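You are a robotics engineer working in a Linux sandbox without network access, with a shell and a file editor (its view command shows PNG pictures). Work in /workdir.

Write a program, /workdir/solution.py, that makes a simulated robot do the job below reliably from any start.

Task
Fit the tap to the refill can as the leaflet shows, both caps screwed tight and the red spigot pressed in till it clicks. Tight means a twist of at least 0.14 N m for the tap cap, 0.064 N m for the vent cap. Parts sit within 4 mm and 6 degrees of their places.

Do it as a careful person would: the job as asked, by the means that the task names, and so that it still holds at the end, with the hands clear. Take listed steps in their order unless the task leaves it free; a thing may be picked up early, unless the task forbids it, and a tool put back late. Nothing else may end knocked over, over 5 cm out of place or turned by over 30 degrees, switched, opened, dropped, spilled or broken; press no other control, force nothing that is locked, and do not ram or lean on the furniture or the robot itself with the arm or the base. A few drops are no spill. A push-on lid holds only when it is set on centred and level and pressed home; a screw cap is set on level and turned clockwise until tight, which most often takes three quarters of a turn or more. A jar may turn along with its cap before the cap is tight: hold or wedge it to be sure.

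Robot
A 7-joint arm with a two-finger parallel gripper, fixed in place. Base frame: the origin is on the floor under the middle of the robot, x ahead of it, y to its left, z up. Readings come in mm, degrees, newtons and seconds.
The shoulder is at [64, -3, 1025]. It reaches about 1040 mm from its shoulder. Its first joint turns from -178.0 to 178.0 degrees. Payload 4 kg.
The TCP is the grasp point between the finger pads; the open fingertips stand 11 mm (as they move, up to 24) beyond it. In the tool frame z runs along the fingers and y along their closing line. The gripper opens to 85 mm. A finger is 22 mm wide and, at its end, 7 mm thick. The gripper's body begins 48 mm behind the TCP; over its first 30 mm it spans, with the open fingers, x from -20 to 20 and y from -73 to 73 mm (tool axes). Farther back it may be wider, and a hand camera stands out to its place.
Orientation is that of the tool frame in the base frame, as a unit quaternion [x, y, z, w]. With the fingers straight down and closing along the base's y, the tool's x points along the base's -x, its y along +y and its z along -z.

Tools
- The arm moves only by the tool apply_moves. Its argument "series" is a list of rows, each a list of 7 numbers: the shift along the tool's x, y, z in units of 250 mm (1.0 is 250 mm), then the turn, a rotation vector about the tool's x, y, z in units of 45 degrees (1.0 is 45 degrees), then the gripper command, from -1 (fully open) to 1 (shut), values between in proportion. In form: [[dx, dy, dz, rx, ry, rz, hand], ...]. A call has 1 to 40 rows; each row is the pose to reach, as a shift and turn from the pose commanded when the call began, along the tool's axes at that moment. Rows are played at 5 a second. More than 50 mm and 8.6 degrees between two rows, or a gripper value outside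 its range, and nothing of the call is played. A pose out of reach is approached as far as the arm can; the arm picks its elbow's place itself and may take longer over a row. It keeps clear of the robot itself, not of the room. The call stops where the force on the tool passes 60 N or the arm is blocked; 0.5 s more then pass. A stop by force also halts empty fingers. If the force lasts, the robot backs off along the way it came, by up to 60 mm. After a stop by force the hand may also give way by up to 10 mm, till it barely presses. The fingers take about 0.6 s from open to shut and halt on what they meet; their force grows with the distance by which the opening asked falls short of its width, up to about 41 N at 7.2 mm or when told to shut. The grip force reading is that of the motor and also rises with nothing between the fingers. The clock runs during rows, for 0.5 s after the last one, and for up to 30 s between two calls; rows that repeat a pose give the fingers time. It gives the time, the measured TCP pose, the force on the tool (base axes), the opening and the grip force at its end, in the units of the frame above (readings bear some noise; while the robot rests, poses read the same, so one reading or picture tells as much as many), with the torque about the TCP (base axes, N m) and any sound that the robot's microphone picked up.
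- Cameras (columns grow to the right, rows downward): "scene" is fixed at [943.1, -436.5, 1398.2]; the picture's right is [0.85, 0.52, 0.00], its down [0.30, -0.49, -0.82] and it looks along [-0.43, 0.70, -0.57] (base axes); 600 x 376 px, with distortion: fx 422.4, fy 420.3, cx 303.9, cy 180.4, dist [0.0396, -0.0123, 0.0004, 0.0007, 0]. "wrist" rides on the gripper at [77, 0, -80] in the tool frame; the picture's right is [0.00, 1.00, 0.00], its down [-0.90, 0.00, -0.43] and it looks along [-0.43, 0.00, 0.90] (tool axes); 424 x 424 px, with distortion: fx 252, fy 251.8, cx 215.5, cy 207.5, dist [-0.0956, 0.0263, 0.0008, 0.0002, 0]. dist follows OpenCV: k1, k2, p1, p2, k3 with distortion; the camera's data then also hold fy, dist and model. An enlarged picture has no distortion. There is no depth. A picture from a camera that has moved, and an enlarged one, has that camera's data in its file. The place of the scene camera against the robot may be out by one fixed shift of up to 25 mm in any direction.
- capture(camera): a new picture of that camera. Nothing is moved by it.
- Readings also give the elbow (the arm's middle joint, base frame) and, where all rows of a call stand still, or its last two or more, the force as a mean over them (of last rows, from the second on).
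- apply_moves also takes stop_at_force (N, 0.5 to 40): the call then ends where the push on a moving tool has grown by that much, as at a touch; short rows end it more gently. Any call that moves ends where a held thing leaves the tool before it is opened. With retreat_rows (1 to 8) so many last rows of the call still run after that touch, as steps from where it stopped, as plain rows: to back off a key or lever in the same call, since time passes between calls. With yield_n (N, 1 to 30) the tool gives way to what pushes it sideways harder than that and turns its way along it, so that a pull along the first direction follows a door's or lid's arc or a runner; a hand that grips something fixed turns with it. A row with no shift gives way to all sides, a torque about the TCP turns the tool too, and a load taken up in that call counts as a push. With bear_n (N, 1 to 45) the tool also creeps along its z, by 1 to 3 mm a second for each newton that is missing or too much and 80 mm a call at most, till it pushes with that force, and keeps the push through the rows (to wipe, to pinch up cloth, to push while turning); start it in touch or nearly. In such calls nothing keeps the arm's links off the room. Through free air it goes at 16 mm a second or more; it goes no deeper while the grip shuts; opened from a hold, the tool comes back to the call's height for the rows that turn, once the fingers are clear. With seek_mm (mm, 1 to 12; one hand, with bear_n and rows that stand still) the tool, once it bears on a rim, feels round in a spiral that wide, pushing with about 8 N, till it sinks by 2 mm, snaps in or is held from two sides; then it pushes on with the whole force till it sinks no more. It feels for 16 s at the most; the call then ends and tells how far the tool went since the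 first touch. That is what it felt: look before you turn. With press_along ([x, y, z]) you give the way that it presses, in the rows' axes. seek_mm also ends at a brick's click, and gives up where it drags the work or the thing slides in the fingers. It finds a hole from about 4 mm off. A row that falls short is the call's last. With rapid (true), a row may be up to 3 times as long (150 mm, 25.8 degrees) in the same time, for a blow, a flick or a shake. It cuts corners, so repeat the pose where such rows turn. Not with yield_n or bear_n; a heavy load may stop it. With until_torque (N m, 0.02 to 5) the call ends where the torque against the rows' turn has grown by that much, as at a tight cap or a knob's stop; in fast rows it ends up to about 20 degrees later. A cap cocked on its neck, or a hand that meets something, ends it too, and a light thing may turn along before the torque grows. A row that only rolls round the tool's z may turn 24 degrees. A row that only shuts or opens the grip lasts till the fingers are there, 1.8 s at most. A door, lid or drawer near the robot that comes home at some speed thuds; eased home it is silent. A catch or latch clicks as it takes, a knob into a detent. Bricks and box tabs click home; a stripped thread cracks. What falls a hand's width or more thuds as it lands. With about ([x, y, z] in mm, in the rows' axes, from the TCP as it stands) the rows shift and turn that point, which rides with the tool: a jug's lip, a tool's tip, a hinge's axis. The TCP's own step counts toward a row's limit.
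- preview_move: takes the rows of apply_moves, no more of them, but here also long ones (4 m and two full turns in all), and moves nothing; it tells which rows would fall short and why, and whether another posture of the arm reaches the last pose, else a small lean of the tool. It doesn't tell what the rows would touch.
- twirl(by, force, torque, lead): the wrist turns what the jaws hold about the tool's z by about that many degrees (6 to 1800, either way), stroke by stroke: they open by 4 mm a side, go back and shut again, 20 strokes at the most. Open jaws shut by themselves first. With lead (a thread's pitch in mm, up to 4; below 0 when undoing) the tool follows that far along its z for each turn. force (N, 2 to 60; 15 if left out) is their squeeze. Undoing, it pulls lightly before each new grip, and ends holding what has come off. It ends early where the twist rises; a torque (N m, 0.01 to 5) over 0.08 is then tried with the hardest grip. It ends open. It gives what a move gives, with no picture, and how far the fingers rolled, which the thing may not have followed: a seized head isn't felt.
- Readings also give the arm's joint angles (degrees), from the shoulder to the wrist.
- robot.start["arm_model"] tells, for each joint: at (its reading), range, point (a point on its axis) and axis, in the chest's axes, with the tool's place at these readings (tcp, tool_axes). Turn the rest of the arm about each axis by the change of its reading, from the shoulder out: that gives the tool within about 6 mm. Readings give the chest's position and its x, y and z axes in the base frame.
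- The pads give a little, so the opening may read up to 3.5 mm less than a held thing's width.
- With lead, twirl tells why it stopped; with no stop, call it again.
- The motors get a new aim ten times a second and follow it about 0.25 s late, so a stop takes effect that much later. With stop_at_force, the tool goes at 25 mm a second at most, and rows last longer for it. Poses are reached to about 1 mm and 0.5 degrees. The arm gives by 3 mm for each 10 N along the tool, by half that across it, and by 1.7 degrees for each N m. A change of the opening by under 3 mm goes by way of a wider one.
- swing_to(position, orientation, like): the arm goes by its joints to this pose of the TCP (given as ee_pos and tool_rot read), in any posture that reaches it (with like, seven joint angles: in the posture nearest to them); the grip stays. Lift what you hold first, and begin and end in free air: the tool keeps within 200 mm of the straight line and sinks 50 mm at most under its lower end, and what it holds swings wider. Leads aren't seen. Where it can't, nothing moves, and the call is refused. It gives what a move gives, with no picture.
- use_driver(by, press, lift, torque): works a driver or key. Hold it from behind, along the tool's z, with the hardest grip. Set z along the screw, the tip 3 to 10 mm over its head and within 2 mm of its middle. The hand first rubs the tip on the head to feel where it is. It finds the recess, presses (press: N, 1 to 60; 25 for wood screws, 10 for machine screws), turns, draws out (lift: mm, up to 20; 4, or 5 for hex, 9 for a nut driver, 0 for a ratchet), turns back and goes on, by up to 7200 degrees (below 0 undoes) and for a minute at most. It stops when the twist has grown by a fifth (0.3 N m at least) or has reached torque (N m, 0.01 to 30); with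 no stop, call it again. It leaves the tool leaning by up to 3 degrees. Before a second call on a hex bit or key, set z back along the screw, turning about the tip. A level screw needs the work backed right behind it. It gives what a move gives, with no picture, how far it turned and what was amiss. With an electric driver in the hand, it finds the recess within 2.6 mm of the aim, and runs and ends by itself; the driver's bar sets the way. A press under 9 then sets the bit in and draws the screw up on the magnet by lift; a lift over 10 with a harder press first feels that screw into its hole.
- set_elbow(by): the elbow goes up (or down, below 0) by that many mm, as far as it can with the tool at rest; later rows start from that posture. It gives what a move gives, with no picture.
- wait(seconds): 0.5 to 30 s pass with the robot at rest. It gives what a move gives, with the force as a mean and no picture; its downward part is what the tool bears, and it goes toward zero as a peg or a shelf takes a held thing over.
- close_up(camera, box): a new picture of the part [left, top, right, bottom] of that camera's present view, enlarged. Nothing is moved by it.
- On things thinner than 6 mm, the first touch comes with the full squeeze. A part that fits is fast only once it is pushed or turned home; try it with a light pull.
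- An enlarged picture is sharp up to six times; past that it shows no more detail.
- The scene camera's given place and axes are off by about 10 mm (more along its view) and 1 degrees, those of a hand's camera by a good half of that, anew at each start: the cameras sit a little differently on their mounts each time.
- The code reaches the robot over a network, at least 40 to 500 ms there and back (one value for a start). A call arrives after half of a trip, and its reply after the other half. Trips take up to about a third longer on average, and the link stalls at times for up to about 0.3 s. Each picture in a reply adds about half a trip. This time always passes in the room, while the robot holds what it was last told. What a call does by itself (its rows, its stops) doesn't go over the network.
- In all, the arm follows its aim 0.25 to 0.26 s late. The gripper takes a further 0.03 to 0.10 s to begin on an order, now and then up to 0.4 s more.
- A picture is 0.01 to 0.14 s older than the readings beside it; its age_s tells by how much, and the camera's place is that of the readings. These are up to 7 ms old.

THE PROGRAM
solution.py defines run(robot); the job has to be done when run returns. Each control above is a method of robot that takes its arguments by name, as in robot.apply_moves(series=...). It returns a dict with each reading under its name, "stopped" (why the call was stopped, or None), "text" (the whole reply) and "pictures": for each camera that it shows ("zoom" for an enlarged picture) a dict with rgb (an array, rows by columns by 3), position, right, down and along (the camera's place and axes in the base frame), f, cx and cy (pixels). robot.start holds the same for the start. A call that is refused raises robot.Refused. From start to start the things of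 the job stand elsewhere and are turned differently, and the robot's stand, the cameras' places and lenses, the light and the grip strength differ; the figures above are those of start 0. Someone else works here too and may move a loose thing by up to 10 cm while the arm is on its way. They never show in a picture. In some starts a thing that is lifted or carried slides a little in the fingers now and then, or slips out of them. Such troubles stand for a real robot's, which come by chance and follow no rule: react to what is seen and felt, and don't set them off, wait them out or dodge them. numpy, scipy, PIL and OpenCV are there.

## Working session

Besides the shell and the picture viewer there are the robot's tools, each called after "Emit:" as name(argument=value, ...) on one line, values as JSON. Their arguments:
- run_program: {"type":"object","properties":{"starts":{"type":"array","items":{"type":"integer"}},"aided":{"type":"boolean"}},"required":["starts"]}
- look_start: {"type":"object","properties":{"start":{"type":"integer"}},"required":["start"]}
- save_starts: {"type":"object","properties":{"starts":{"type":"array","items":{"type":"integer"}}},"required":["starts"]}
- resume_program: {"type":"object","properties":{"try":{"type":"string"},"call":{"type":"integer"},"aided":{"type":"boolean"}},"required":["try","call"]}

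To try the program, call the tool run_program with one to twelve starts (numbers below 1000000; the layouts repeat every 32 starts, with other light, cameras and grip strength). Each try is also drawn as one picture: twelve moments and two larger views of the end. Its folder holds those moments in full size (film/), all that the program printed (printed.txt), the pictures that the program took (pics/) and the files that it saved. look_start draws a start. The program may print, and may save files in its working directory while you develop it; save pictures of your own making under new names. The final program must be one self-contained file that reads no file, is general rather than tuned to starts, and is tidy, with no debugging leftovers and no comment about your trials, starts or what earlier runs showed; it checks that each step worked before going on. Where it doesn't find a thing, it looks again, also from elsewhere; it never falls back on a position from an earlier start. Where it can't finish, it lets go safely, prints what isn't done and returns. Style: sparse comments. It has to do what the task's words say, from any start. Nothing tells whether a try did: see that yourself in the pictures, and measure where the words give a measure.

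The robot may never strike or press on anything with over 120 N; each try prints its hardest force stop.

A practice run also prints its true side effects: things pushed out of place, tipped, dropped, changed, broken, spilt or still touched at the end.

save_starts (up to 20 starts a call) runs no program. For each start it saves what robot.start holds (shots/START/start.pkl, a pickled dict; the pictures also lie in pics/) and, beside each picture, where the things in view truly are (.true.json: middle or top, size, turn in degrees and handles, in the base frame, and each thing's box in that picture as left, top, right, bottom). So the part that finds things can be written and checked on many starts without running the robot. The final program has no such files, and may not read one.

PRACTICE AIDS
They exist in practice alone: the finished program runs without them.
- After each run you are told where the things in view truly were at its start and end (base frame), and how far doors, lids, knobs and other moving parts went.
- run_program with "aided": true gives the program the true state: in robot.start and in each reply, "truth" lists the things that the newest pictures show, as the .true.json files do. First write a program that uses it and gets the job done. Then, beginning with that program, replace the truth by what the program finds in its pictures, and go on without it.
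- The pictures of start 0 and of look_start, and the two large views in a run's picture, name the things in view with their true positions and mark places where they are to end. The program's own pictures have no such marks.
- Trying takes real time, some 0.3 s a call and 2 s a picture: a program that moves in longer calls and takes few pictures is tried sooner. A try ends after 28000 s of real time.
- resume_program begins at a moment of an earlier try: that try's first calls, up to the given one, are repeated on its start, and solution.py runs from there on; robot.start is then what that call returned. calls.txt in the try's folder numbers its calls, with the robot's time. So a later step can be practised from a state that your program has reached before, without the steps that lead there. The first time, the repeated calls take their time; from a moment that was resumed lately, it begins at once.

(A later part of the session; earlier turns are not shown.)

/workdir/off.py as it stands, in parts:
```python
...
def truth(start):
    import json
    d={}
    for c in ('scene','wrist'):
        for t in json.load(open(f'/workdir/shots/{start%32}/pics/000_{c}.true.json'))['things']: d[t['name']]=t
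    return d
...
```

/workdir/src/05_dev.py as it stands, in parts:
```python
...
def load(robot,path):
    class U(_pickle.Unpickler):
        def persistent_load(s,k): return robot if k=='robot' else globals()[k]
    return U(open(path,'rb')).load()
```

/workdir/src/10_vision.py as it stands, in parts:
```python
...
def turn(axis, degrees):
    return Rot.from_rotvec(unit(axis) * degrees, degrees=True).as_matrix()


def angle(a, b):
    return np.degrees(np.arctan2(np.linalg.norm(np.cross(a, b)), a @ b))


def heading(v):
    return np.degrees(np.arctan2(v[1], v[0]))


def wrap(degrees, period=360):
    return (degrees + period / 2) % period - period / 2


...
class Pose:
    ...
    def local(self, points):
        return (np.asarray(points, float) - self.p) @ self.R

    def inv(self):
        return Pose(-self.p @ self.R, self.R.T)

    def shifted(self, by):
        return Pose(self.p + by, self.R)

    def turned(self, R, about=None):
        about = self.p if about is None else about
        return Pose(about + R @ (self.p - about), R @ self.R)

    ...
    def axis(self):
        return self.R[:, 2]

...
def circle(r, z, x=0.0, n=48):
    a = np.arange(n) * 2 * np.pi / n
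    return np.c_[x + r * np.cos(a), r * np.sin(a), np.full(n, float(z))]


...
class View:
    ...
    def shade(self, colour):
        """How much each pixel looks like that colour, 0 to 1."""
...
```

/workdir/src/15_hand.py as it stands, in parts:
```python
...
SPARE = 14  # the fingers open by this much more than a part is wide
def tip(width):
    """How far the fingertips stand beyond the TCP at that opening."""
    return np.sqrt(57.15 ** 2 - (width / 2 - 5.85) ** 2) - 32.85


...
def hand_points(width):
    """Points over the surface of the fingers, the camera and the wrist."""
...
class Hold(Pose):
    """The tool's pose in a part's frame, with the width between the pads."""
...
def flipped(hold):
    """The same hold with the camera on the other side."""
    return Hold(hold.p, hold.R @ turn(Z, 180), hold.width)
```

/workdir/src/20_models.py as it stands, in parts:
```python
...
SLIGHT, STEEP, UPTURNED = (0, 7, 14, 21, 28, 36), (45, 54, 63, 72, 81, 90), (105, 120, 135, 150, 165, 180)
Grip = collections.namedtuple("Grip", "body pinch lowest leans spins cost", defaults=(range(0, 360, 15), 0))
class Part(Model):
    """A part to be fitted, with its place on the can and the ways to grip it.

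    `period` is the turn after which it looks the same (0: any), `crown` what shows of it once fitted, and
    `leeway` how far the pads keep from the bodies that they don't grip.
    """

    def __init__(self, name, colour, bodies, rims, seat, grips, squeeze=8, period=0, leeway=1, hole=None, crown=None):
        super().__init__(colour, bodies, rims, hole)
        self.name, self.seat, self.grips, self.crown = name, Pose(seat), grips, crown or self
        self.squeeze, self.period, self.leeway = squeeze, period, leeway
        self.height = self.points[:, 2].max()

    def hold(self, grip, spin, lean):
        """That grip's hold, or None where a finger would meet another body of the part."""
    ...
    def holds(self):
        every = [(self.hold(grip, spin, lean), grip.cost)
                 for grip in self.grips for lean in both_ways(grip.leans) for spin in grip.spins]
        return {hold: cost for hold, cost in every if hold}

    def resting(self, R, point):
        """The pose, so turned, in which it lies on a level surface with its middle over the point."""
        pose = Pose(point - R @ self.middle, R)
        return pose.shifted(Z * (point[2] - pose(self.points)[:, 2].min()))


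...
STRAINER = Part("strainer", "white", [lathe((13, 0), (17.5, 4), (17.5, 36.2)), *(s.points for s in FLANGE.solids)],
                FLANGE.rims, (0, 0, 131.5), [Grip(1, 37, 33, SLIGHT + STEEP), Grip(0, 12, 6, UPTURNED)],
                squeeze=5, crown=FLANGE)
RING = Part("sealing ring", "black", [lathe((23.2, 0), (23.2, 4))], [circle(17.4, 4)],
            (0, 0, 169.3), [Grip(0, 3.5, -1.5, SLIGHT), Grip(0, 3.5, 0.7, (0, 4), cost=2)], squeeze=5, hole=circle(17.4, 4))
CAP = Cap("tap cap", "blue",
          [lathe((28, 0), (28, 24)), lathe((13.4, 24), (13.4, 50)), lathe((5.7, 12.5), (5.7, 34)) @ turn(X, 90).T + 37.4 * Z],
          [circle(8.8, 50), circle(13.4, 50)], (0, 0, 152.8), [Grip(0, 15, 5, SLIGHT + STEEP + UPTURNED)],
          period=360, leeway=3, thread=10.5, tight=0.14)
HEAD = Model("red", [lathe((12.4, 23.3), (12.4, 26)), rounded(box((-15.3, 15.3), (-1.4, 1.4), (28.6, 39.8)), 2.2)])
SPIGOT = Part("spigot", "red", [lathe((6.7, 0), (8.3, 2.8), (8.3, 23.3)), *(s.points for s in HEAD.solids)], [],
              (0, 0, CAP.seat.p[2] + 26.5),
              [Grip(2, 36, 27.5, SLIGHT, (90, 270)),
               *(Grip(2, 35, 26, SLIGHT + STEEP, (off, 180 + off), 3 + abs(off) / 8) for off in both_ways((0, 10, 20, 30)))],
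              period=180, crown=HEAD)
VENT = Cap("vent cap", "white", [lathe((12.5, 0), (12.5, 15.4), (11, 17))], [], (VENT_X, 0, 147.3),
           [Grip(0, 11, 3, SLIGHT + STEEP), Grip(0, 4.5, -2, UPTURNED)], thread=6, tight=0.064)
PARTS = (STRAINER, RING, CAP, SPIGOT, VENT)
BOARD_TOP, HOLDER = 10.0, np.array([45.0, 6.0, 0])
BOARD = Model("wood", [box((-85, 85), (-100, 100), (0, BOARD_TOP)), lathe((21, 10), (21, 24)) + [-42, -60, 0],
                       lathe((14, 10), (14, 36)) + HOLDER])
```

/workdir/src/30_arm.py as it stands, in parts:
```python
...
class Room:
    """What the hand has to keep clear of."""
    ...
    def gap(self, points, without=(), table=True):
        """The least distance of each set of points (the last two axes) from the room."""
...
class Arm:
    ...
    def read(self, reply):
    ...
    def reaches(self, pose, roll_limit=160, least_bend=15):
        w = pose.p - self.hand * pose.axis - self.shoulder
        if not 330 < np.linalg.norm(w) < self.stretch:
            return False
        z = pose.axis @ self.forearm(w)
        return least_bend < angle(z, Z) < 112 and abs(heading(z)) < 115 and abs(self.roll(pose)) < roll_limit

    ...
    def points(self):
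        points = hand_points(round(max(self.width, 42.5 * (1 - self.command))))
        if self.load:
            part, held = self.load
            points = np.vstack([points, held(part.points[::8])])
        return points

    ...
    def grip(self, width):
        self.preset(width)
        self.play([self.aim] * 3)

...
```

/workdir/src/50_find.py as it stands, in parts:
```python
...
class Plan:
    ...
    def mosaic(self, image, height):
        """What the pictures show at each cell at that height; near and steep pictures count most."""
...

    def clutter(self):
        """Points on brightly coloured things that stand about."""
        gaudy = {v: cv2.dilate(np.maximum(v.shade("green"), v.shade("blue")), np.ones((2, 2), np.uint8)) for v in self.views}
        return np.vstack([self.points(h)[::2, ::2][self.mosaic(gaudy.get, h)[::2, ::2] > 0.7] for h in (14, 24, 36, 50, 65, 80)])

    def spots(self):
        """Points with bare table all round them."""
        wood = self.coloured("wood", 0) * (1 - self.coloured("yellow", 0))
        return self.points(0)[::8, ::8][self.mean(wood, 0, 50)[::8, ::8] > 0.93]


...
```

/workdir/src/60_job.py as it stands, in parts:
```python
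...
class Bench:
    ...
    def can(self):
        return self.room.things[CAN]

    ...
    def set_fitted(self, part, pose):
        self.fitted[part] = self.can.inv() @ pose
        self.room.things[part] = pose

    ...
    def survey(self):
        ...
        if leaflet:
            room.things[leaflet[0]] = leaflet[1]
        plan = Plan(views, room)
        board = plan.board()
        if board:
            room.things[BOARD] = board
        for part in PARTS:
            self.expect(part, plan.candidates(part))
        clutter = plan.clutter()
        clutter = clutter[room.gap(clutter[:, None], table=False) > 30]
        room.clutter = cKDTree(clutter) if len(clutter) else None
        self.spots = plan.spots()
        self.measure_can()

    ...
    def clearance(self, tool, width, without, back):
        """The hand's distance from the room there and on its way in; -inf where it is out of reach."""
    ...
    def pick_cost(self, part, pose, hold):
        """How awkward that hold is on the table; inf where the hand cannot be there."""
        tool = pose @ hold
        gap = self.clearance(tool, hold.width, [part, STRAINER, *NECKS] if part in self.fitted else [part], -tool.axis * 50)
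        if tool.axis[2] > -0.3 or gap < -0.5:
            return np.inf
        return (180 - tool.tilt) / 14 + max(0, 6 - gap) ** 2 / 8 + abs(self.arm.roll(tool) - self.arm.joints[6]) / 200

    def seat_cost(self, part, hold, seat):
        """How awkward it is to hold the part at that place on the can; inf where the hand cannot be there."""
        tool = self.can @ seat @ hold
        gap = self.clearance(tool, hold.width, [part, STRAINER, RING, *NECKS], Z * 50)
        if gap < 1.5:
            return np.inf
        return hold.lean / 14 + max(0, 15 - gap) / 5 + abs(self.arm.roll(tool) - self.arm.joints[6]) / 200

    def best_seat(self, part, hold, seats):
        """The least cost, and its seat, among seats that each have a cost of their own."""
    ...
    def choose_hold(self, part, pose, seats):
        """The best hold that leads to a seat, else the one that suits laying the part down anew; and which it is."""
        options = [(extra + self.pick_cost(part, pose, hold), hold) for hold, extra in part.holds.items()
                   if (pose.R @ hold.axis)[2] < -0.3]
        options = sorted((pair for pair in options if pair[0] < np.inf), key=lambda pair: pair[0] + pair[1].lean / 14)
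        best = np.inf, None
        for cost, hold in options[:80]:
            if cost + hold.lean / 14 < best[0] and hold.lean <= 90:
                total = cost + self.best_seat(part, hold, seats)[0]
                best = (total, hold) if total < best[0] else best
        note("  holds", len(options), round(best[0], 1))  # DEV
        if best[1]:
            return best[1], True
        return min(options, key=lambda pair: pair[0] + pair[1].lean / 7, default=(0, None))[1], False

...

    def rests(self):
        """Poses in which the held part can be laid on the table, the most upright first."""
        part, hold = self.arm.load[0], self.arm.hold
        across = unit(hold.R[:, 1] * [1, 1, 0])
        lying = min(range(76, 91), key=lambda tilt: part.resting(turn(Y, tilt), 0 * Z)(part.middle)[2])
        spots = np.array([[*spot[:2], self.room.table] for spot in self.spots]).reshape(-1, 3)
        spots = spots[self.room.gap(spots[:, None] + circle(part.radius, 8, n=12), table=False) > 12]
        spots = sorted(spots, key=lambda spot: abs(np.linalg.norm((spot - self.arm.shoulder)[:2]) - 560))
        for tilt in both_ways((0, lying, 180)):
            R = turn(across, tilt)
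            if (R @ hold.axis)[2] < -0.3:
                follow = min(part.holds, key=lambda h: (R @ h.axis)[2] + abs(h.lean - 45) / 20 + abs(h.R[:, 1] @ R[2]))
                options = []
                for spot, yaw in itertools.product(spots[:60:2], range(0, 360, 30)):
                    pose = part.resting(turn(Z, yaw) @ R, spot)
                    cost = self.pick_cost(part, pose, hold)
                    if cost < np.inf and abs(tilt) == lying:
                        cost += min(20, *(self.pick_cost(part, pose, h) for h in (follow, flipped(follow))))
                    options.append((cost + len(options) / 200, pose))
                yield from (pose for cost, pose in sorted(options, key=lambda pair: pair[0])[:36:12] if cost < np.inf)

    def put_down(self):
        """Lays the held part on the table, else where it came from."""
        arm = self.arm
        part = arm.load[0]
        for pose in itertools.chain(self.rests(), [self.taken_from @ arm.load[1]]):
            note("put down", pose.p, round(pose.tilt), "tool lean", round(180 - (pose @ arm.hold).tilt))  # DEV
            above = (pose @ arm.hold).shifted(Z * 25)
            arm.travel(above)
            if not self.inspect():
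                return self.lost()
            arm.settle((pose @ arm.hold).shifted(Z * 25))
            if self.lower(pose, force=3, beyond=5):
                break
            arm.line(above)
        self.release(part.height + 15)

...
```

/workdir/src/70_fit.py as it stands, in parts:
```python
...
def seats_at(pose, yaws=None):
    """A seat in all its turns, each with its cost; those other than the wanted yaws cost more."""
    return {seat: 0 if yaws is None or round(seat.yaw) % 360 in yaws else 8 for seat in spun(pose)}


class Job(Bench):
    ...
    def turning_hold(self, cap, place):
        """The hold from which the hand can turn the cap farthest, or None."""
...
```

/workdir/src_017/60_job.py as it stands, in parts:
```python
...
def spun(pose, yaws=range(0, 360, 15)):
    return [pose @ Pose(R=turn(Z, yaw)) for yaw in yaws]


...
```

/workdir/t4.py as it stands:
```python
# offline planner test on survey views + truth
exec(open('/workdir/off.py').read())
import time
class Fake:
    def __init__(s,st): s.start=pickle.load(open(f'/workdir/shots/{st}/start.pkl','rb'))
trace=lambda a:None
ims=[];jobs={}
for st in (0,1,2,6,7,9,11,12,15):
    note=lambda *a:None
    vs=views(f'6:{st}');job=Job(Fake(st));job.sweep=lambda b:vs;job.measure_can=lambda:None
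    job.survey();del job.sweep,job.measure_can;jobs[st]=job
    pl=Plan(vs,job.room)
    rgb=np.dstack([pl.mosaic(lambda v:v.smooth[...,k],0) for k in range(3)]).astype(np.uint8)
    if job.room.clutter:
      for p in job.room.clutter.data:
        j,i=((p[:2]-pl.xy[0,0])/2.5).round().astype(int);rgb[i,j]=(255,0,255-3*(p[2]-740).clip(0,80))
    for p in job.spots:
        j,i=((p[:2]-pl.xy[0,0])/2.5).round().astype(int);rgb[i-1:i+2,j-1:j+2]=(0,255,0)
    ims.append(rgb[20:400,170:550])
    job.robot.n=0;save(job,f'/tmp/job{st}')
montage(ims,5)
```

View /workdir/v/m.png

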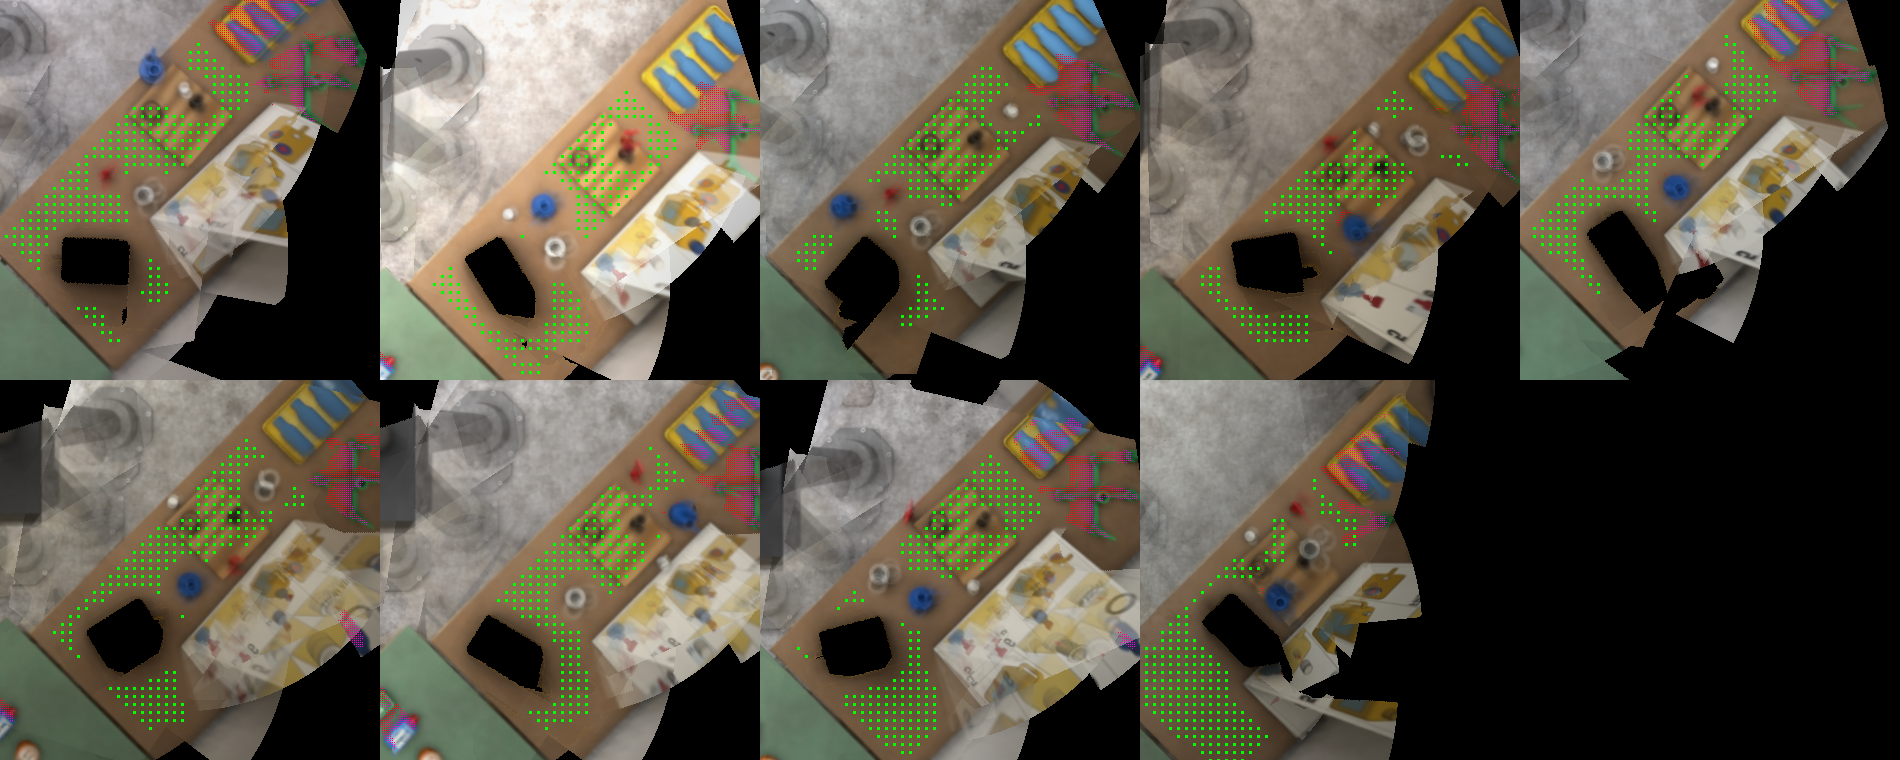

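```bash
cd /workdir && python3 - <<'E'
s=open('/workdir/src/60_job.py').read()
s=s.replace('''        spots = np.array([[*spot[:2], self.room.table] for spot in self.spots]).reshape(-1, 3)
        spots = spots[self.room.gap(spots[:, None] + circle(part.radius, 8, n=12), table=False) > 12]
        spots = sorted(spots, key=lambda spot: abs(np.linalg.norm((spot - self.arm.shoulder)[:2]) - 560))
''','''        spots = self.free_spots(part)
''')
s=s.replace('''    def rests(self):
''','''    def free_spots(self, part):
        """Level places with room for the part, those in easy reach first."""
        spots, rim = [], circle(part.radius + 3, 0, n=12)
        for spot in self.spots:
            spot = np.r_[spot[:2], self.room.table]
            if BOARD in self.room.things and (BOARD.solids[0].gap(self.room.things[BOARD].local(spot + rim + 5 * Z)) < 0).all():
                spot[2] += BOARD_TOP
            if self.room.gap(spot + rim + 14 * Z, table=False) > 10:
                spots.append(spot)
        return sorted(spots, key=lambda spot: abs(np.linalg.norm((spot - self.arm.shoulder)[:2]) - 570))

    def rests(self):
''')
open('/workdir/src/60_job.py','w').write(s)
E
cat > t5.py <<'E'
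exec(open('/workdir/off.py').read())
import time,sys
trace=lambda a:None;note=lambda *a:None
N=dict(zip(PARTS,('strainer cup','sealing ring','tap cap','tap spigot','vent cap')))
rng=np.random.default_rng(1)
def seats(part):
    return seats_at(part.seat.shifted(Z*getattr(part,'thread',0)),{CAP:[30],SPIGOT:(0,180)}.get(part))
def canon(part,pose): return pose if part.period else Pose(pose.p, turn(Z, heading(pose.axis)) @ turn(Y, pose.tilt))
for st in (0,2,6,7,11,15):
    job=load(None,f'/tmp/job{st}.pkl');T=truth(st);arm=job.arm;print('==',st)
    for part in PARTS:
        t=T[N[part]];R=turn(Z,t['yaw']);pose=Pose(np.array(t['centre'])-part.middle,R);t0=time.time()
        if t['tilt']>5: pose.p[2]=750
        hold,direct=job.choose_hold(part,pose,seats(part))
        out=f"{part.name[:6]} "+(f"lean {hold.lean:.0f} w {hold.width:.0f} {direct} seat {job.best_seat(part,hold,seats(part))[0]:.0f}" if hold else 'NONE')+f" {time.time()-t0:.0f}s |"
        if isinstance(part,Cap):
            runs=[]
            for yaw in range(0,180,45):
                pl=spun(part.seat,[yaw])[0];h=job.turning_hold(part,pl)
                runs.append((round(h.lean),next((by-5 for by in range(5,330,5) if job.seat_cost(part,h,pl.turned(turn(Z,-by)))==np.inf),325)) if h else None)
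            out+=f' turns {runs} |'
        del job.room.things[part]
        if part is not RING:
          for k in range(3):
            spots=job.free_spots(part);spot=spots[rng.integers(len(spots)*2//3)]
            pose=part.resting(turn(Z,rng.uniform(0,360))@turn(Y,180 if k==2 and part is VENT else 90 if isinstance(part,Cap) else 80)@turn(Z,90+rng.uniform(-40,40) if part is SPIGOT else rng.uniform(90,270)-90),spot);seq='';t0=time.time()
            for n in range(4):
                pose=canon(part,pose);hold,direct=job.choose_hold(part,pose,seats(part))
                if hold is None: seq+='X';break
                seq+=f'{hold.lean:.0f}'+('!' if direct else '>')
                if direct: break
                arm.load=part,hold.inv();arm.width=hold.width;pose=next(job.rests(),None);arm.load=None
                if pose is None: seq+='norest';break
            out+=f' {seq}({time.time()-t0:.0f}s)'
        print('  ',out,flush=True)
        job.set_fitted(part,job.can@part.seat)
E
time python3 t5.py
```

```text
== 0
   strain lean 0 w 47 True seat 0 2s | 135>45!(3s) 72!(1s) 54!(1s)
   sealin lean 0 w 46 True seat 0 2s |
   tap ca lean 0 w 56 True seat 1 3s | turns [(0, 260), (0, 290), (0, 295), (0, 300)] | 72!(1s) 81!(1s) 54!(2s)
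   spigot lean 0 w 7 True seat 3 1s | 81!(1s) X(0s) X(0s)
   vent c lean 0 w 25 True seat 1 4s | turns [(0, 120), (0, 115), (0, 120), (0, 115)] | X(0s) 81!(1s) 150>150>150>150>(12s)
== 2
   strain lean 0 w 47 True seat 0 1s | 81!(0s) 45!(1s) 90>63!(3s)
   sealin lean 0 w 46 True seat 0 1s |
   tap ca lean 0 w 56 True seat 1 2s | turns [(0, 290), (0, 245), (0, 290), (0, 295)] | 63!(1s) 54!(1s) 63!(1s)
   spigot lean 7 w 7 True seat 3 1s | 54!(1s) 72!(1s) 36!(1s)
   vent c lean 21 w 25 True seat 2 1s | turns [(0, 120), (0, 115), (0, 120), (0, 115)] | 90>54!(4s) 45!(1s) 150>150>150>150>(11s)
== 6
   strain lean 14 w 47 True seat 1 1s | X(0s) 63!(1s) 90>63!(3s)
   sealin lean 0 w 46 True seat 0 1s |
   tap ca NONE 0s | turns [(0, 315), (0, 280), (0, 295), (0, 295)] | 45!(1s) X(0s) 105>36!(4s)
   spigot lean 0 w 7 True seat 2 2s | 72!(1s) 54!(1s) X(0s)
   vent c lean 0 w 25 True seat 1 1s | turns [(0, 120), (0, 115), (0, 120), (0, 115)] | 105>54!(3s) 105>72!(4s) 150>150>150>150>(11s)
== 7
   strain lean 14 w 47 True seat 1 2s | 120>45!(3s) 81!(1s) 81!(0s)
   sealin lean 14 w 46 True seat 1 1s |
   tap ca lean 54 w 56 True seat 7 1s | turns [(21, 110), (28, 60), (21, 95), (21, 105)] | 105>81!(5s) 90>45!(4s) 72!(1s)
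   spigot lean 21 w 7 True seat 4 1s | 72!(1s) X(0s) X(0s)
   vent c lean 0 w 25 True seat 1 3s | turns [(0, 120), (0, 115), (0, 120), (0, 115)] | 72!(1s) 72!(1s) 150>150>150>150>(11s)
== 11
   strain lean 0 w 47 True seat 0 1s | 28!(1s) 36!(1s) X(0s)
   sealin lean 0 w 46 True seat 0 1s |
   tap ca NONE 0s | turns [(0, 265), (0, 295), (0, 310), (0, 305)] | 90!(1s) 63!(1s) 45!(2s)
   spigot lean 0 w 7 True seat 2 1s | X(0s) 54!(1s) 81!(1s)
   vent c lean 21 w 25 True seat 3 1s | turns [(0, 120), (0, 115), (0, 120), (0, 115)] | 72!(0s) 81>54!(5s) 135>150>150>150>(12s)
== 15
   strain lean 7 w 47 True seat 1 1s | 54!(1s) 63!(1s) 81!(0s)
   sealin lean 7 w 46 True seat 1 1s |
   tap ca lean 54 w 56 True seat 12 1s | turns [(0, 295), (0, 295), (0, 310), (0, 270)] | 81!(1s) 81!(1s) 45!(2s)
   spigot lean 7 w 7 True seat 3 1s | 81!(1s) X(0s) 72!(1s)
   vent c lean 0 w 25 True seat 1 4s | turns [(0, 120), (0, 115), (0, 120), (0, 115)] | 54!(1s) 81>54!(4s) 150>150>150>150>(9s)
real	3m50.093s
user	3m48.961s
sys	0m0.198s
```

```bash
cd /workdir && cat > t6.py <<'E'
exec(open('/workdir/t5.py').read().split('for st in')[0])
def why(job,part,pose,show=6):
    arm=job.arm;rows=[];nr=0
    for hold in part.holds:
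        tool=pose@hold
        if tool.axis[2]>-0.3: continue
        if not(arm.reaches(tool) and arm.reaches(tool.shifted(-tool.axis*50))): nr+=1;continue
        g=job.clearance(tool,hold.width,[part],-tool.axis*50);rows.append((g,hold))
    print(' unreachable',nr,'reachable',len(rows),'r',round(np.linalg.norm((pose.p-arm.shoulder)[:2])))
    for g,hold in sorted(rows,key=lambda r:-r[0])[:show]:
        tool=pose@hold;pts=hand_points(round(hold.width+SPARE));d={}
        for m in job.room.things:
            if m is part: continue
            r=Room();r.things={m:job.room.things[m]};gg=r.gap(tool(pts)[:,None]);
            if gg.min()<12: d[getattr(m,'name',m.colour)]=(round(gg.min()),pts[gg.argmin()].round().tolist())
        d['table']=round((tool(pts)[:,2]-job.room.table).min())
        if job.room.clutter: d['clut']=round(job.room.clutter.query(tool(pts))[0].min())
        print('   gap',round(g,1),'lean',round(hold.lean),'tool',round(180-tool.tilt),d)
if __name__=='__main__':
  for st in (6,11,7,15):
    job=load(None,f'/tmp/job{st}.pkl');T=truth(st);t=T['tap cap'];print(st,t['centre'],t['tilt'])
    pose=Pose(np.array(t['centre'])-CAP.middle,turn(Z,t['yaw']))
    for p in (STRAINER,RING): del job.room.things[p]
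    why(job,CAP,pose,3)
    for m,p in job.room.things.items():
        if m.colour=='white' and not hasattr(m,'name'): print('  leaflet local',p.local(pose.p),angle(p.R[:,1],Z),m.points.max(0))
E
python3 t6.py
```

```text
6 [687.0, 407.0, 772.0] 13
 unreachable 211 reachable 71 r 747
   gap -8.6 lean 21 tool 21 {'wood': (5, [-11.0, 35.0, 16.0]), 'table': 15, 'clut': 8}
   gap -8.7 lean 28 tool 28 {'wood': (5, [-11.0, 35.0, 16.0]), 'table': 15, 'clut': 7}
   gap -8.7 lean 28 tool 28 {'wood': (5, [11.0, -35.0, 16.0]), 'table': 15, 'clut': 7}
  leaflet local [-53.33 -25.3   56.79] 30.126598836851127 [215. 335.   2.]
11 [830.0, 201.0, 765.0] 0
 unreachable 211 reachable 71 r 796
   gap -7.1 lean 54 tool 54 {'spigot': (5, [-58.0, 0.0, -115.0]), 'table': 7, 'clut': 9}
   gap -7.3 lean 54 tool 54 {'table': 7, 'clut': 10}
   gap -7.3 lean 63 tool 63 {'spigot': (6, [-38.0, -28.0, -120.0]), 'table': 5, 'clut': 11}
  leaflet local [177.42 -28.26  50.67] 30.1375811301165 [229.44 335.     2.  ]
7 [656.0, 371.0, 765.0] 0
 unreachable 203 reachable 79 r 702
   gap -0.3 lean 54 tool 54 {'wood': (12, [-58.0, -16.0, -75.0]), 'table': 6, 'clut': 23}
   gap -1.3 lean 0 tool 0 {'table': 9, 'clut': 15}
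   gap -1.9 lean 0 tool 0 {'table': 9, 'clut': 14}
  leaflet local [-106.75  -32.6    56.7 ] 30.129574921518625 [231.87 335.     2.  ]
15 [730.0, 171.0, 775.0] 0
 unreachable 192 reachable 90 r 691
   gap 0.1 lean 54 tool 54 {'wood': (8, [-11.0, 35.0, 16.0]), 'table': 18, 'clut': 17}
   gap -2.7 lean 54 tool 54 {'yellow': (9, [20.0, -71.0, -48.0]), 'wood': (8, [-11.0, 35.0, 16.0]), 'table': 18, 'clut': 15}
   gap -3.7 lean 45 tool 45 {'wood': (9, [-11.0, 35.0, 16.0]), 'table': 19, 'clut': 12}
  leaflet local [-19.27 -39.2   90.73] 30.200831213941647 [257.21 335.     2.  ]
```

```bash
cd /workdir && python3 - <<'E'
s=open('/workdir/src/50_find.py').read()
a=s.index("    def clutter(self)");b=s.index("    def spots(self)")
s=s[:a]+'''    def clutter(self, colour):
        """Points on the things of that colour that stand about."""
        shades = {view: cv2.dilate(view.shade(colour), np.ones((2, 2), np.uint8)) for view in self.views}
        return np.vstack([self.points(h)[::2, ::2][self.mosaic(shades.get, h)[::2, ::2] > 0.7] for h in (14, 24, 36, 50, 65)])

'''+s[b:]
open('/workdir/src/50_find.py','w').write(s)
s=open('/workdir/src/60_job.py').read()
s=s.replace('''        clutter = plan.clutter()
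        clutter = clutter[room.gap(clutter[:, None], table=False) > 30]
''','''        blue = plan.clutter("blue")
        blue = blue[np.linalg.norm(blue - self.last_seen.get(CAP, can.p), axis=1) > 120]
        clutter = np.vstack([plan.clutter("green"), blue])
        clutter = clutter[room.gap(clutter[:, None], table=False) > 30]
''')
open('/workdir/src/60_job.py','w').write(s)
E
python3 t4.py; cat > t7.py <<'E'
__name__='x';exec(open('/workdir/t6.py').read())
for st in (0,6,7,11):
    job=load(None,f'/tmp/job{st}.pkl');print('==',st)
    for p in (STRAINER,RING,CAP): del job.room.things[p];job.set_fitted(p,job.can@p.seat)
    part=SPIGOT;del job.room.things[part];bad=0
    spots=[s for s in job.free_spots(part) if heading(s)<heading(job.can.p)]
    for k in range(14):
        spot=spots[rng.integers(len(spots))];roll=rng.uniform(-40,40);yaw=rng.uniform(0,360)
        pose=part.resting(turn(Z,yaw)@turn(Y,80)@turn(Z,90+roll),spot)
        if not any(job.pick_cost(part,pose,h)<np.inf for h in part.holds if (pose.R@h.axis)[2]<-0.3):
            print('roll',round(roll),'top dir',round(wrap(yaw-heading(spot))),spot,end='');why(job,part,pose,1)
E
python3 t7.py
```

```text
== 0
roll 4 top dir -24 [445.89 300.9  738.63] unreachable 78 reachable 62 r 471
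   gap -6.6 lean 81 tool 34 {'yellow': (6, [11.0, -30.0, 22.0]), 'table': -7, 'clut': 319}
roll -18 top dir 146 [545.89 300.9  738.63] unreachable 76 reachable 64 r 588
   gap -5.8 lean 90 tool 29 {'yellow': (8, [-11.0, -32.0, 21.0]), 'table': -6, 'clut': 373}
== 6
roll -3 top dir 2 [789.75 292.5  750.38] unreachable 140 reachable 0 r 765
roll 28 top dir 177 [589.75 432.5  740.38] unreachable 85 reachable 57 r 704
   gap -37.5 lean 81 tool 2 {'yellow': (-25, [-20.0, -68.0, -48.0]), 'table': 9, 'clut': 368}
roll -23 top dir -144 [969.75 252.5  740.38] unreachable 138 reachable 4 r 961
   gap -14.5 lean 21 tool 59 {'white': (5, [11.0, -33.0, 10.0]), 'table': -1, 'clut': 2}
== 7
roll -1 top dir -44 [870.61  97.67 739.74] unreachable 137 reachable 3 r 802
   gap -1.4 lean 90 tool 21 {'table': -1, 'clut': 20}
roll 14 top dir -36 [870.61  97.67 739.74] unreachable 137 reachable 3 r 800
   gap -4.1 lean 90 tool 26 {'table': -4, 'clut': 20}
roll -26 top dir 105 [490.61 377.67 739.74] unreachable 53 reachable 91 r 577
   gap -3.2 lean 90 tool 19 {'yellow': (9, [20.0, 68.0, -48.0]), 'table': 0, 'clut': 329}
== 11
roll 40 top dir 40 [374.03 413.9  739.  ] unreachable 110 reachable 30 r 503
   gap -6.8 lean 90 tool 31 {'yellow': (9, [-11.0, 24.0, 21.0]), 'table': -7, 'clut': 326}
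roll -34 top dir 47 [434.03 453.9  739.  ] unreachable 84 reachable 60 r 573
   gap -36.0 lean 90 tool 11 {'yellow': (-24, [-58.0, 16.0, -75.0]), 'table': 6, 'clut': 313}
roll -10 top dir 105 [554.03 593.9  739.  ] unreachable 91 reachable 49 r 777
   gap -14.9 lean 81 tool 10 {'yellow': (-1, [20.0, -68.0, -80.0]), 'table': 5, 'clut': 303}
```

```bash
cd /workdir && python3 - <<'E'
s=open('/workdir/src/20_models.py').read()
s=s.replace('''    `period` is the turn after which it looks the same (0: any), `crown` what shows of it once fitted, and
    `leeway` how far the pads keep from the bodies that they don't grip.
''','''    `period` is the turn after which it looks the same (0: any), `crown` what shows of it once fitted,
    `leeway` how far the pads keep from the bodies that they don't grip, and `ends` whether it can be
    pinched end to end.
''')
s=s.replace("leeway=1, hole=None, crown=None):","leeway=1, ends=True,\n                 hole=None, crown=None):")
s=s.replace("self.squeeze, self.period, self.leeway = squeeze, period, leeway","self.squeeze, self.period, self.leeway, self.ends = squeeze, period, leeway, ends")
s=s.replace('''        return {hold: cost for hold, cost in every if hold}
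''','''        for z, y in itertools.product(circle(1, 0, n=24), (Z, -Z) if self.ends else ()):
            every.append((Hold(self.middle - (tip(self.height) - 4) * z, np.array([np.cross(y, z), y, z]).T, self.height), 6))
        return {hold: cost for hold, cost in every if hold}
''')
s=s.replace("cost=2)], squeeze=5, hole=circle(17.4, 4))","cost=2)],\n            squeeze=5, ends=False, hole=circle(17.4, 4))")
s=s.replace("period=360, leeway=3,","period=360, leeway=3, ends=False,")
s=s.replace("[Grip(2, 36, 27.5, SLIGHT, (90, 270)),","[Grip(2, 36, 27.5, SLIGHT, (90, 270)), Grip(0, 11, 9, (90, 105, 120, 135), cost=3),")
open('/workdir/src/20_models.py','w').write(s)
s=open('/workdir/src/60_job.py').read()
s=s.replace("key=lambda pair: pair[0] + pair[1].lean / 7, default","key=lambda pair: pair[0] + pair[1].lean / 14 + 10 * (pair[1].lean > 136), default")
a=s.index("    def rests(self)");b=s.index("    def put_down(self)")
s=s[:a]+'''    def rests(self):
        """Poses in which the held part can be laid on the table, the most upright first."""
        part, hold = self.arm.load[0], self.arm.hold
        across = np.cross(Z, hold.axis) if 20 < hold.lean < 160 else hold.R[:, 1] * [1, 1, 0]
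        lying = min(range(76, 91), key=lambda tilt: part.resting(turn(Y, tilt), 0 * Z)(part.middle)[2])
        ways = [(self.taken_from @ self.arm.load[1]).R, turn(across, lying), turn(across, -lying)]
        spots = self.free_spots(part)[:60:2]
        for R in [np.eye(3)] + sorted(ways, key=lambda R: abs(R[2, 2]) > 0.35):
            if (R @ hold.axis)[2] < -0.3:
                follow = min(part.holds, key=lambda h: (R @ h.axis)[2] + abs(h.lean - 54) / 20 + 3 * abs(h.R[:, 1] @ R[2]))
                options = []
                for spot, yaw in itertools.product(spots, range(0, 360, 30)):
                    pose = part.resting(turn(Z, yaw) @ R, spot)
                    cost = self.pick_cost(part, pose, hold)
                    if cost < np.inf and abs(R[2, 2]) < 0.35:
                        cost += min(20, *(self.pick_cost(part, pose, h) for h in (follow, flipped(follow))))
                    options.append((cost + len(options) / 200, pose))
                yield from (pose for cost, pose in sorted(options, key=lambda pair: pair[0])[:24:12] if cost < np.inf)

'''+s[b:]
open('/workdir/src/60_job.py','w').write(s)
s=open('/workdir/t5.py').read()
s=s.replace("arm.load=part,hold.inv();","arm.load=part,hold.inv();job.taken_from=pose@hold;").replace("spots=job.free_spots(part);","spots=[s for s in job.free_spots(part) if heading(s)<heading(job.can.p)];").replace("len(spots)*2//3","len(spots)")
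s=s.replace("for yaw in range(0,180,45)","for yaw in (0,90)")
open('/workdir/t5.py','w').write(s)
E
time python3 t5.py
```

```text
== 0
   strain lean 0 w 47 True seat 0 2s | 54!(1s) 105>54!(4s) 81!(0s)
   sealin lean 0 w 46 True seat 0 2s |
   tap ca lean 0 w 56 True seat 1 3s | turns [(0, 260), (0, 295)] | 72!(1s) 45!(1s) 54!(1s)
   spigot lean 0 w 7 True seat 3 1s | 81!(1s) 81!(1s) 105>54!(4s)
   vent c lean 0 w 25 True seat 1 4s | turns [(0, 120), (0, 120)] | 54!(1s) 81!(1s) 135>135>135>135>(11s)
== 2
   strain lean 0 w 47 True seat 0 1s | 81!(0s) 36!(1s) 105>54!(3s)
   sealin lean 0 w 46 True seat 0 1s |
   tap ca lean 0 w 56 True seat 1 2s | turns [(0, 290), (0, 290)] | X(0s) 63!(0s) 54!(1s)
   spigot lean 7 w 7 True seat 3 1s | 54!(0s) 81!(0s) 45!(1s)
   vent c lean 21 w 25 True seat 2 1s | turns [(0, 120), (0, 120)] | 90>54!(3s) 105>54!(3s) 135>135>135>135>(9s)
== 6
   strain lean 14 w 47 True seat 1 0s | 90>28!(3s) 36!(1s) X(0s)
   sealin lean 0 w 46 True seat 0 1s |
   tap ca lean 7 w 56 True seat 1 1s | turns [(0, 315), (0, 295)] | 45!(1s) 54!(1s) 54!(0s)
   spigot lean 0 w 7 True seat 2 1s | 54!(1s) 54!(1s) 81!(1s)
   vent c lean 0 w 25 True seat 1 1s | turns [(0, 120), (0, 120)] | 105>72!(3s) 54!(1s) 135>135>135>135>(9s)
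== 7
   strain lean 14 w 47 True seat 1 1s | 63!(1s) 90>63!(3s) 81!(0s)
   sealin lean 14 w 46 True seat 1 1s |
   tap ca lean 14 w 56 True seat 4 1s | turns [(21, 110), (21, 95)] | 63!(1s) 81!(0s) 63!(1s)
   spigot lean 21 w 7 True seat 4 1s | 72!(0s) 72!(0s) 81!(0s)
   vent c lean 0 w 25 True seat 1 2s | turns [(0, 120), (0, 120)] | 45!(1s) 45!(0s) 135>135>135>135>(6s)
== 11
   strain lean 0 w 47 True seat 0 1s | 21!(1s) 105>36!(3s) 81!(0s)
   sealin lean 0 w 46 True seat 0 1s |
   tap ca lean 14 w 56 True seat 4 2s | turns [(0, 265), (0, 310)] | 45!(1s) 63!(0s) 36!(2s)
   spigot lean 0 w 7 True seat 2 1s | 54!(1s) 81!(0s) X(0s)
   vent c lean 21 w 25 True seat 3 1s | turns [(0, 120), (0, 120)] | 90>72!(3s) 105>54!(3s) 135>135>135>135>(9s)
== 15
   strain lean 7 w 47 True seat 1 1s | X(1s) 120>45!(3s) 90>63!(2s)
   sealin lean 7 w 46 True seat 1 1s |
   tap ca lean 36 w 56 True seat 3 1s | turns [(0, 295), (0, 310)] | X(0s) 105>54!(6s) 54!(1s)
   spigot lean 7 w 7 True seat 3 1s | 54!(0s) 90>81!(4s) X(0s)
   vent c lean 0 w 25 True seat 1 3s | turns [(0, 120), (0, 120)] | X(0s) 120>54!(3s) 135>135>135>135>(8s)
real	3m16.222s
user	3m15.823s
sys	0m0.322s
```

```bash
cd /workdir && cat > t7.py <<'E'
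__name__='x';exec(open('/workdir/t6.py').read())
job=load(None,'/tmp/job0.pkl');arm=job.arm;part=VENT;del job.room.things[part]
pose=part.resting(turn(Y,180),job.free_spots(part)[0]);hold,d=job.choose_hold(part,pose,seats(part));print(hold.lean,hold.p,hold.axis)
arm.load=part,hold.inv();job.taken_from=pose@hold;arm.width=hold.width
print([round(p.tilt) for p in job.rests()],[(t,round(part.resting(turn(Y,t),0*Z)(part.middle)[2],2)) for t in (76,80,85,90)])
for st in (2,6,11,15):
  job=load(None,f'/tmp/job{st}.pkl');print('==',st)
  for part in (STRAINER,CAP,SPIGOT,VENT):
    del job.room.things[part]
    spots=[s for s in job.free_spots(part) if heading(s)<heading(job.can.p)]
    for k in range(6):
        spot=spots[rng.integers(len(spots))];roll=rng.uniform(-40,40);yaw=rng.uniform(0,360)
        pose=canon(part,part.resting(turn(Z,yaw)@turn(Y,90 if isinstance(part,Cap) else 80)@turn(Z,90+roll),spot))
        if not any(job.pick_cost(part,pose,h)<np.inf for h in part.holds if (pose.R@h.axis)[2]<-0.3):
            print(part.name,'roll',round(roll),'top dir',round(wrap(yaw-heading(spot))),spot,end='');why(job,part,pose,1)
E
python3 t7.py
```

```text
165.0 [  3.04  -3.04 -11.54] [-0.18  0.18  0.97]
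[180, 180] [(76, np.float64(14.19)), (80, np.float64(13.79)), (85, np.float64(13.19)), (90, np.float64(12.5))]
== 2
strainer roll 26 top dir 108 [671.84 556.   738.96] unreachable 230 reachable 32 r 832
   gap -25.4 lean 90 tool 31 {'yellow': (-13, [50.0, -52.0, -128.0]), 'white': (0, [-58.0, 0.0, -75.0]), 'table': 2, 'clut': 341}
strainer roll 3 top dir 79 [671.84 556.   738.96] unreachable 234 reachable 28 r 822
   gap -21.2 lean 54 tool 48 {'yellow': (-8, [-15.0, -45.0, -170.0]), 'table': -7, 'clut': 208}
strainer roll 23 top dir 71 [651.84 516.   738.96] unreachable 219 reachable 43 r 778
   gap -29.3 lean 90 tool 18 {'yellow': (-13, [-58.0, 16.0, -95.0]), 'white': (-15, [98.0, 16.0, -80.0]), 'table': 10, 'clut': 380}
tap cap roll -27 top dir -49 [651.84 516.   738.96] unreachable 172 reachable 38 r 770
   gap -22.5 lean 105 tool 15 {'yellow': (-7, [-20.0, 71.0, -80.0]), 'white': (-6, [98.0, 0.0, -62.0]), 'table': 26, 'clut': 355}
== 6
strainer roll -23 top dir -144 [969.75 252.5  740.38] unreachable 237 reachable 25 r 961
   gap -3.6 lean 28 tool 56 {'white': (-2, [11.0, -40.0, 7.0]), 'table': -4, 'clut': 5}
spigot roll -26 top dir 103 [469.75 392.5  740.38] unreachable 106 reachable 126 r 571
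   gap -1.3 lean 135 tool 55 {'yellow': (9, [16.0, 52.0, -32.0]), 'table': -1, 'clut': 231}
== 11
strainer roll 6 top dir -57 [534.03 573.9  739.  ] unreachable 202 reachable 60 r 735
   gap -8.5 lean 81 tool 44 {'yellow': (3, [-58.0, -16.0, -75.0]), 'table': -5, 'clut': 382}
tap cap roll 8 top dir -76 [554.03 573.9  739.  ] unreachable 176 reachable 48 r 753
   gap -6.0 lean 72 tool 29 {'yellow': (11, [-58.0, 16.0, -95.0]), 'white': (6, [98.0, -16.0, -62.0]), 'table': 13, 'clut': 385}
tap cap roll 15 top dir 134 [574.03 593.9  739.  ] unreachable 153 reachable 61 r 802
   gap -8.1 lean 72 tool 48 {'yellow': (4, [-58.0, -16.0, -115.0]), 'white': (6, [11.0, 49.0, -9.0]), 'table': 0, 'clut': 380}
tap cap roll 2 top dir 7 [574.03 613.9  739.  ] unreachable 182 reachable 34 r 776
   gap -8.4 lean 105 tool 20 {'yellow': (8, [-12.0, -36.0, -80.0]), 'table': 20, 'clut': 331}
spigot roll 28 top dir -8 [534.03 713.9  739.  ] unreachable 205 reachable 23 r 837
   gap -7.7 lean 105 tool 25 {'table': 3, 'clut': 279}
spigot roll -25 top dir 88 [534.03 713.9  739.  ] unreachable 205 reachable 27 r 855
   gap -8.6 lean 90 tool 27 {'table': -5, 'clut': 272}
spigot roll -21 top dir -103 [554.03 573.9  739.  ] unreachable 198 reachable 34 r 763
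   gap -12.3 lean 72 tool 12 {'yellow': (8, [-20.0, 68.0, -48.0]), 'white': (0, [20.0, -68.0, -48.0]), 'table': 4, 'clut': 382}
vent cap roll -39 top dir 132 [534.03 553.9  739.  ] unreachable 159 reachable 73 r 734
   gap -5.8 lean 90 tool 60 {'yellow': (4, [16.0, -52.0, -32.0]), 'table': 1, 'clut': 342}
== 15
strainer roll 40 top dir 95 [912.43 -11.36 738.23] unreachable 237 reachable 25 r 855
   gap -3.9 lean 90 tool 31 {'table': 2, 'clut': 4}
tap cap roll -10 top dir 155 [552.43 168.64 738.23] unreachable 115 reachable 109 r 543
   gap -7.8 lean 90 tool 55 {'yellow': (-6, [11.0, -42.0, 16.0]), 'table': -2, 'clut': 273}
tap cap roll -9 top dir -92 [552.43 168.64 738.23] unreachable 102 reachable 118 r 523
   gap -6.1 lean 21 tool 69 {'yellow': (-1, [11.0, 42.0, 16.0]), 'table': 10, 'clut': 171}
tap cap roll 8 top dir 84 [532.43 188.64 738.23] unreachable 101 reachable 121 r 506
   gap -6.7 lean 63 tool 57 {'yellow': (-6, [0.0, 42.0, 16.0]), 'table': -3, 'clut': 385}
tap cap roll 23 top dir 92 [892.43 -31.36 738.23] unreachable 187 reachable 31 r 835
   gap -2.1 lean 45 tool 56 {'table': 1, 'clut': 2}
spigot roll 22 top dir 176 [572.43 148.64 738.23] unreachable 128 reachable 104 r 554
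   gap -2.9 lean 90 tool 39 {'yellow': (9, [-11.0, -36.0, 20.0]), 'table': -2, 'clut': 235}
spigot roll -37 top dir 64 [912.43  48.64 738.23] unreachable 196 reachable 34 r 845
   gap -0.9 lean 90 tool 24 {'table': 0, 'clut': 24}
spigot roll 36 top dir 58 [872.43 -31.36 738.23] unreachable 209 reachable 23 r 802
   gap -1.1 lean 90 tool 26 {'table': 0, 'clut': 27}
vent cap roll 35 top dir 8 [912.43   8.64 738.23] unreachable 208 reachable 24 r 844
   gap -3.8 lean 120 tool 33 {'table': -4, 'clut': 15}
```

```bash
cd /workdir && cat > t7.py <<'E'
__name__='x';exec(open('/workdir/t6.py').read())
job=load(None,'/tmp/job0.pkl');arm=job.arm;part=VENT;del job.room.things[part]
for spot in job.free_spots(part)[:40:10]:
  pose=canon(part,part.resting(turn(Y,180),spot));hold,d=job.choose_hold(part,pose,seats(part));print(spot,hold.lean,hold.p,hold.axis)
  arm.load=part,hold.inv();job.taken_from=pose@hold;arm.width=hold.width
  print([round(p.tilt) for p in job.rests()])
  across=np.cross(Z,hold.axis);R=turn(across,90);print(R@hold.axis, [round(job.clearance(part.resting(turn(Z,y)@R,spot)@hold,25,[part],Z*50),1) for y in range(0,360,30)],job.room.table)
E
python3 t7.py
```

```text
[565.89 260.9  738.63] 165.0 [  3.04  -3.04 -11.54] [-0.18  0.18  0.97]
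[180, 180]
[-0.68  0.68 -0.26] [-inf, -inf, -inf, -inf, -inf, -inf, np.float64(-62.9), -inf, -inf, -inf, -inf, np.float64(-31.8)] 738.6324255896204
[565.89 240.9  738.63] 165.0 [  2.15  -3.72 -11.54] [-0.13  0.22  0.97]
[180, 180]
[-0.48  0.84 -0.26] [np.float64(-31.8), -inf, -inf, -inf, -inf, -inf, np.float64(-59.5), -inf, -inf, -inf, -inf, -inf] 738.6324255896204
[585.89 140.9  738.63] 135.0 [ -3.28 -12.23  -8.17] [0.18 0.68 0.71]
[180, 180]
[ 0.18  0.68 -0.71] [np.float64(-12.3), np.float64(-12.3), np.float64(-16.7), -inf, -inf, -inf, np.float64(-12.4), np.float64(-12.8), np.float64(-12.3), -inf, -inf, -inf] 738.6324255896204
[525.89 260.9  738.63] 165.0 [  3.04  -3.04 -11.54] [-0.18  0.18  0.97]
[180, 180]
[-0.68  0.68 -0.26] [-inf, -inf, -inf, -inf, -inf, -inf, np.float64(-52.2), -inf, -inf, -inf, -inf, np.float64(-31.8)] 738.6324255896204
```

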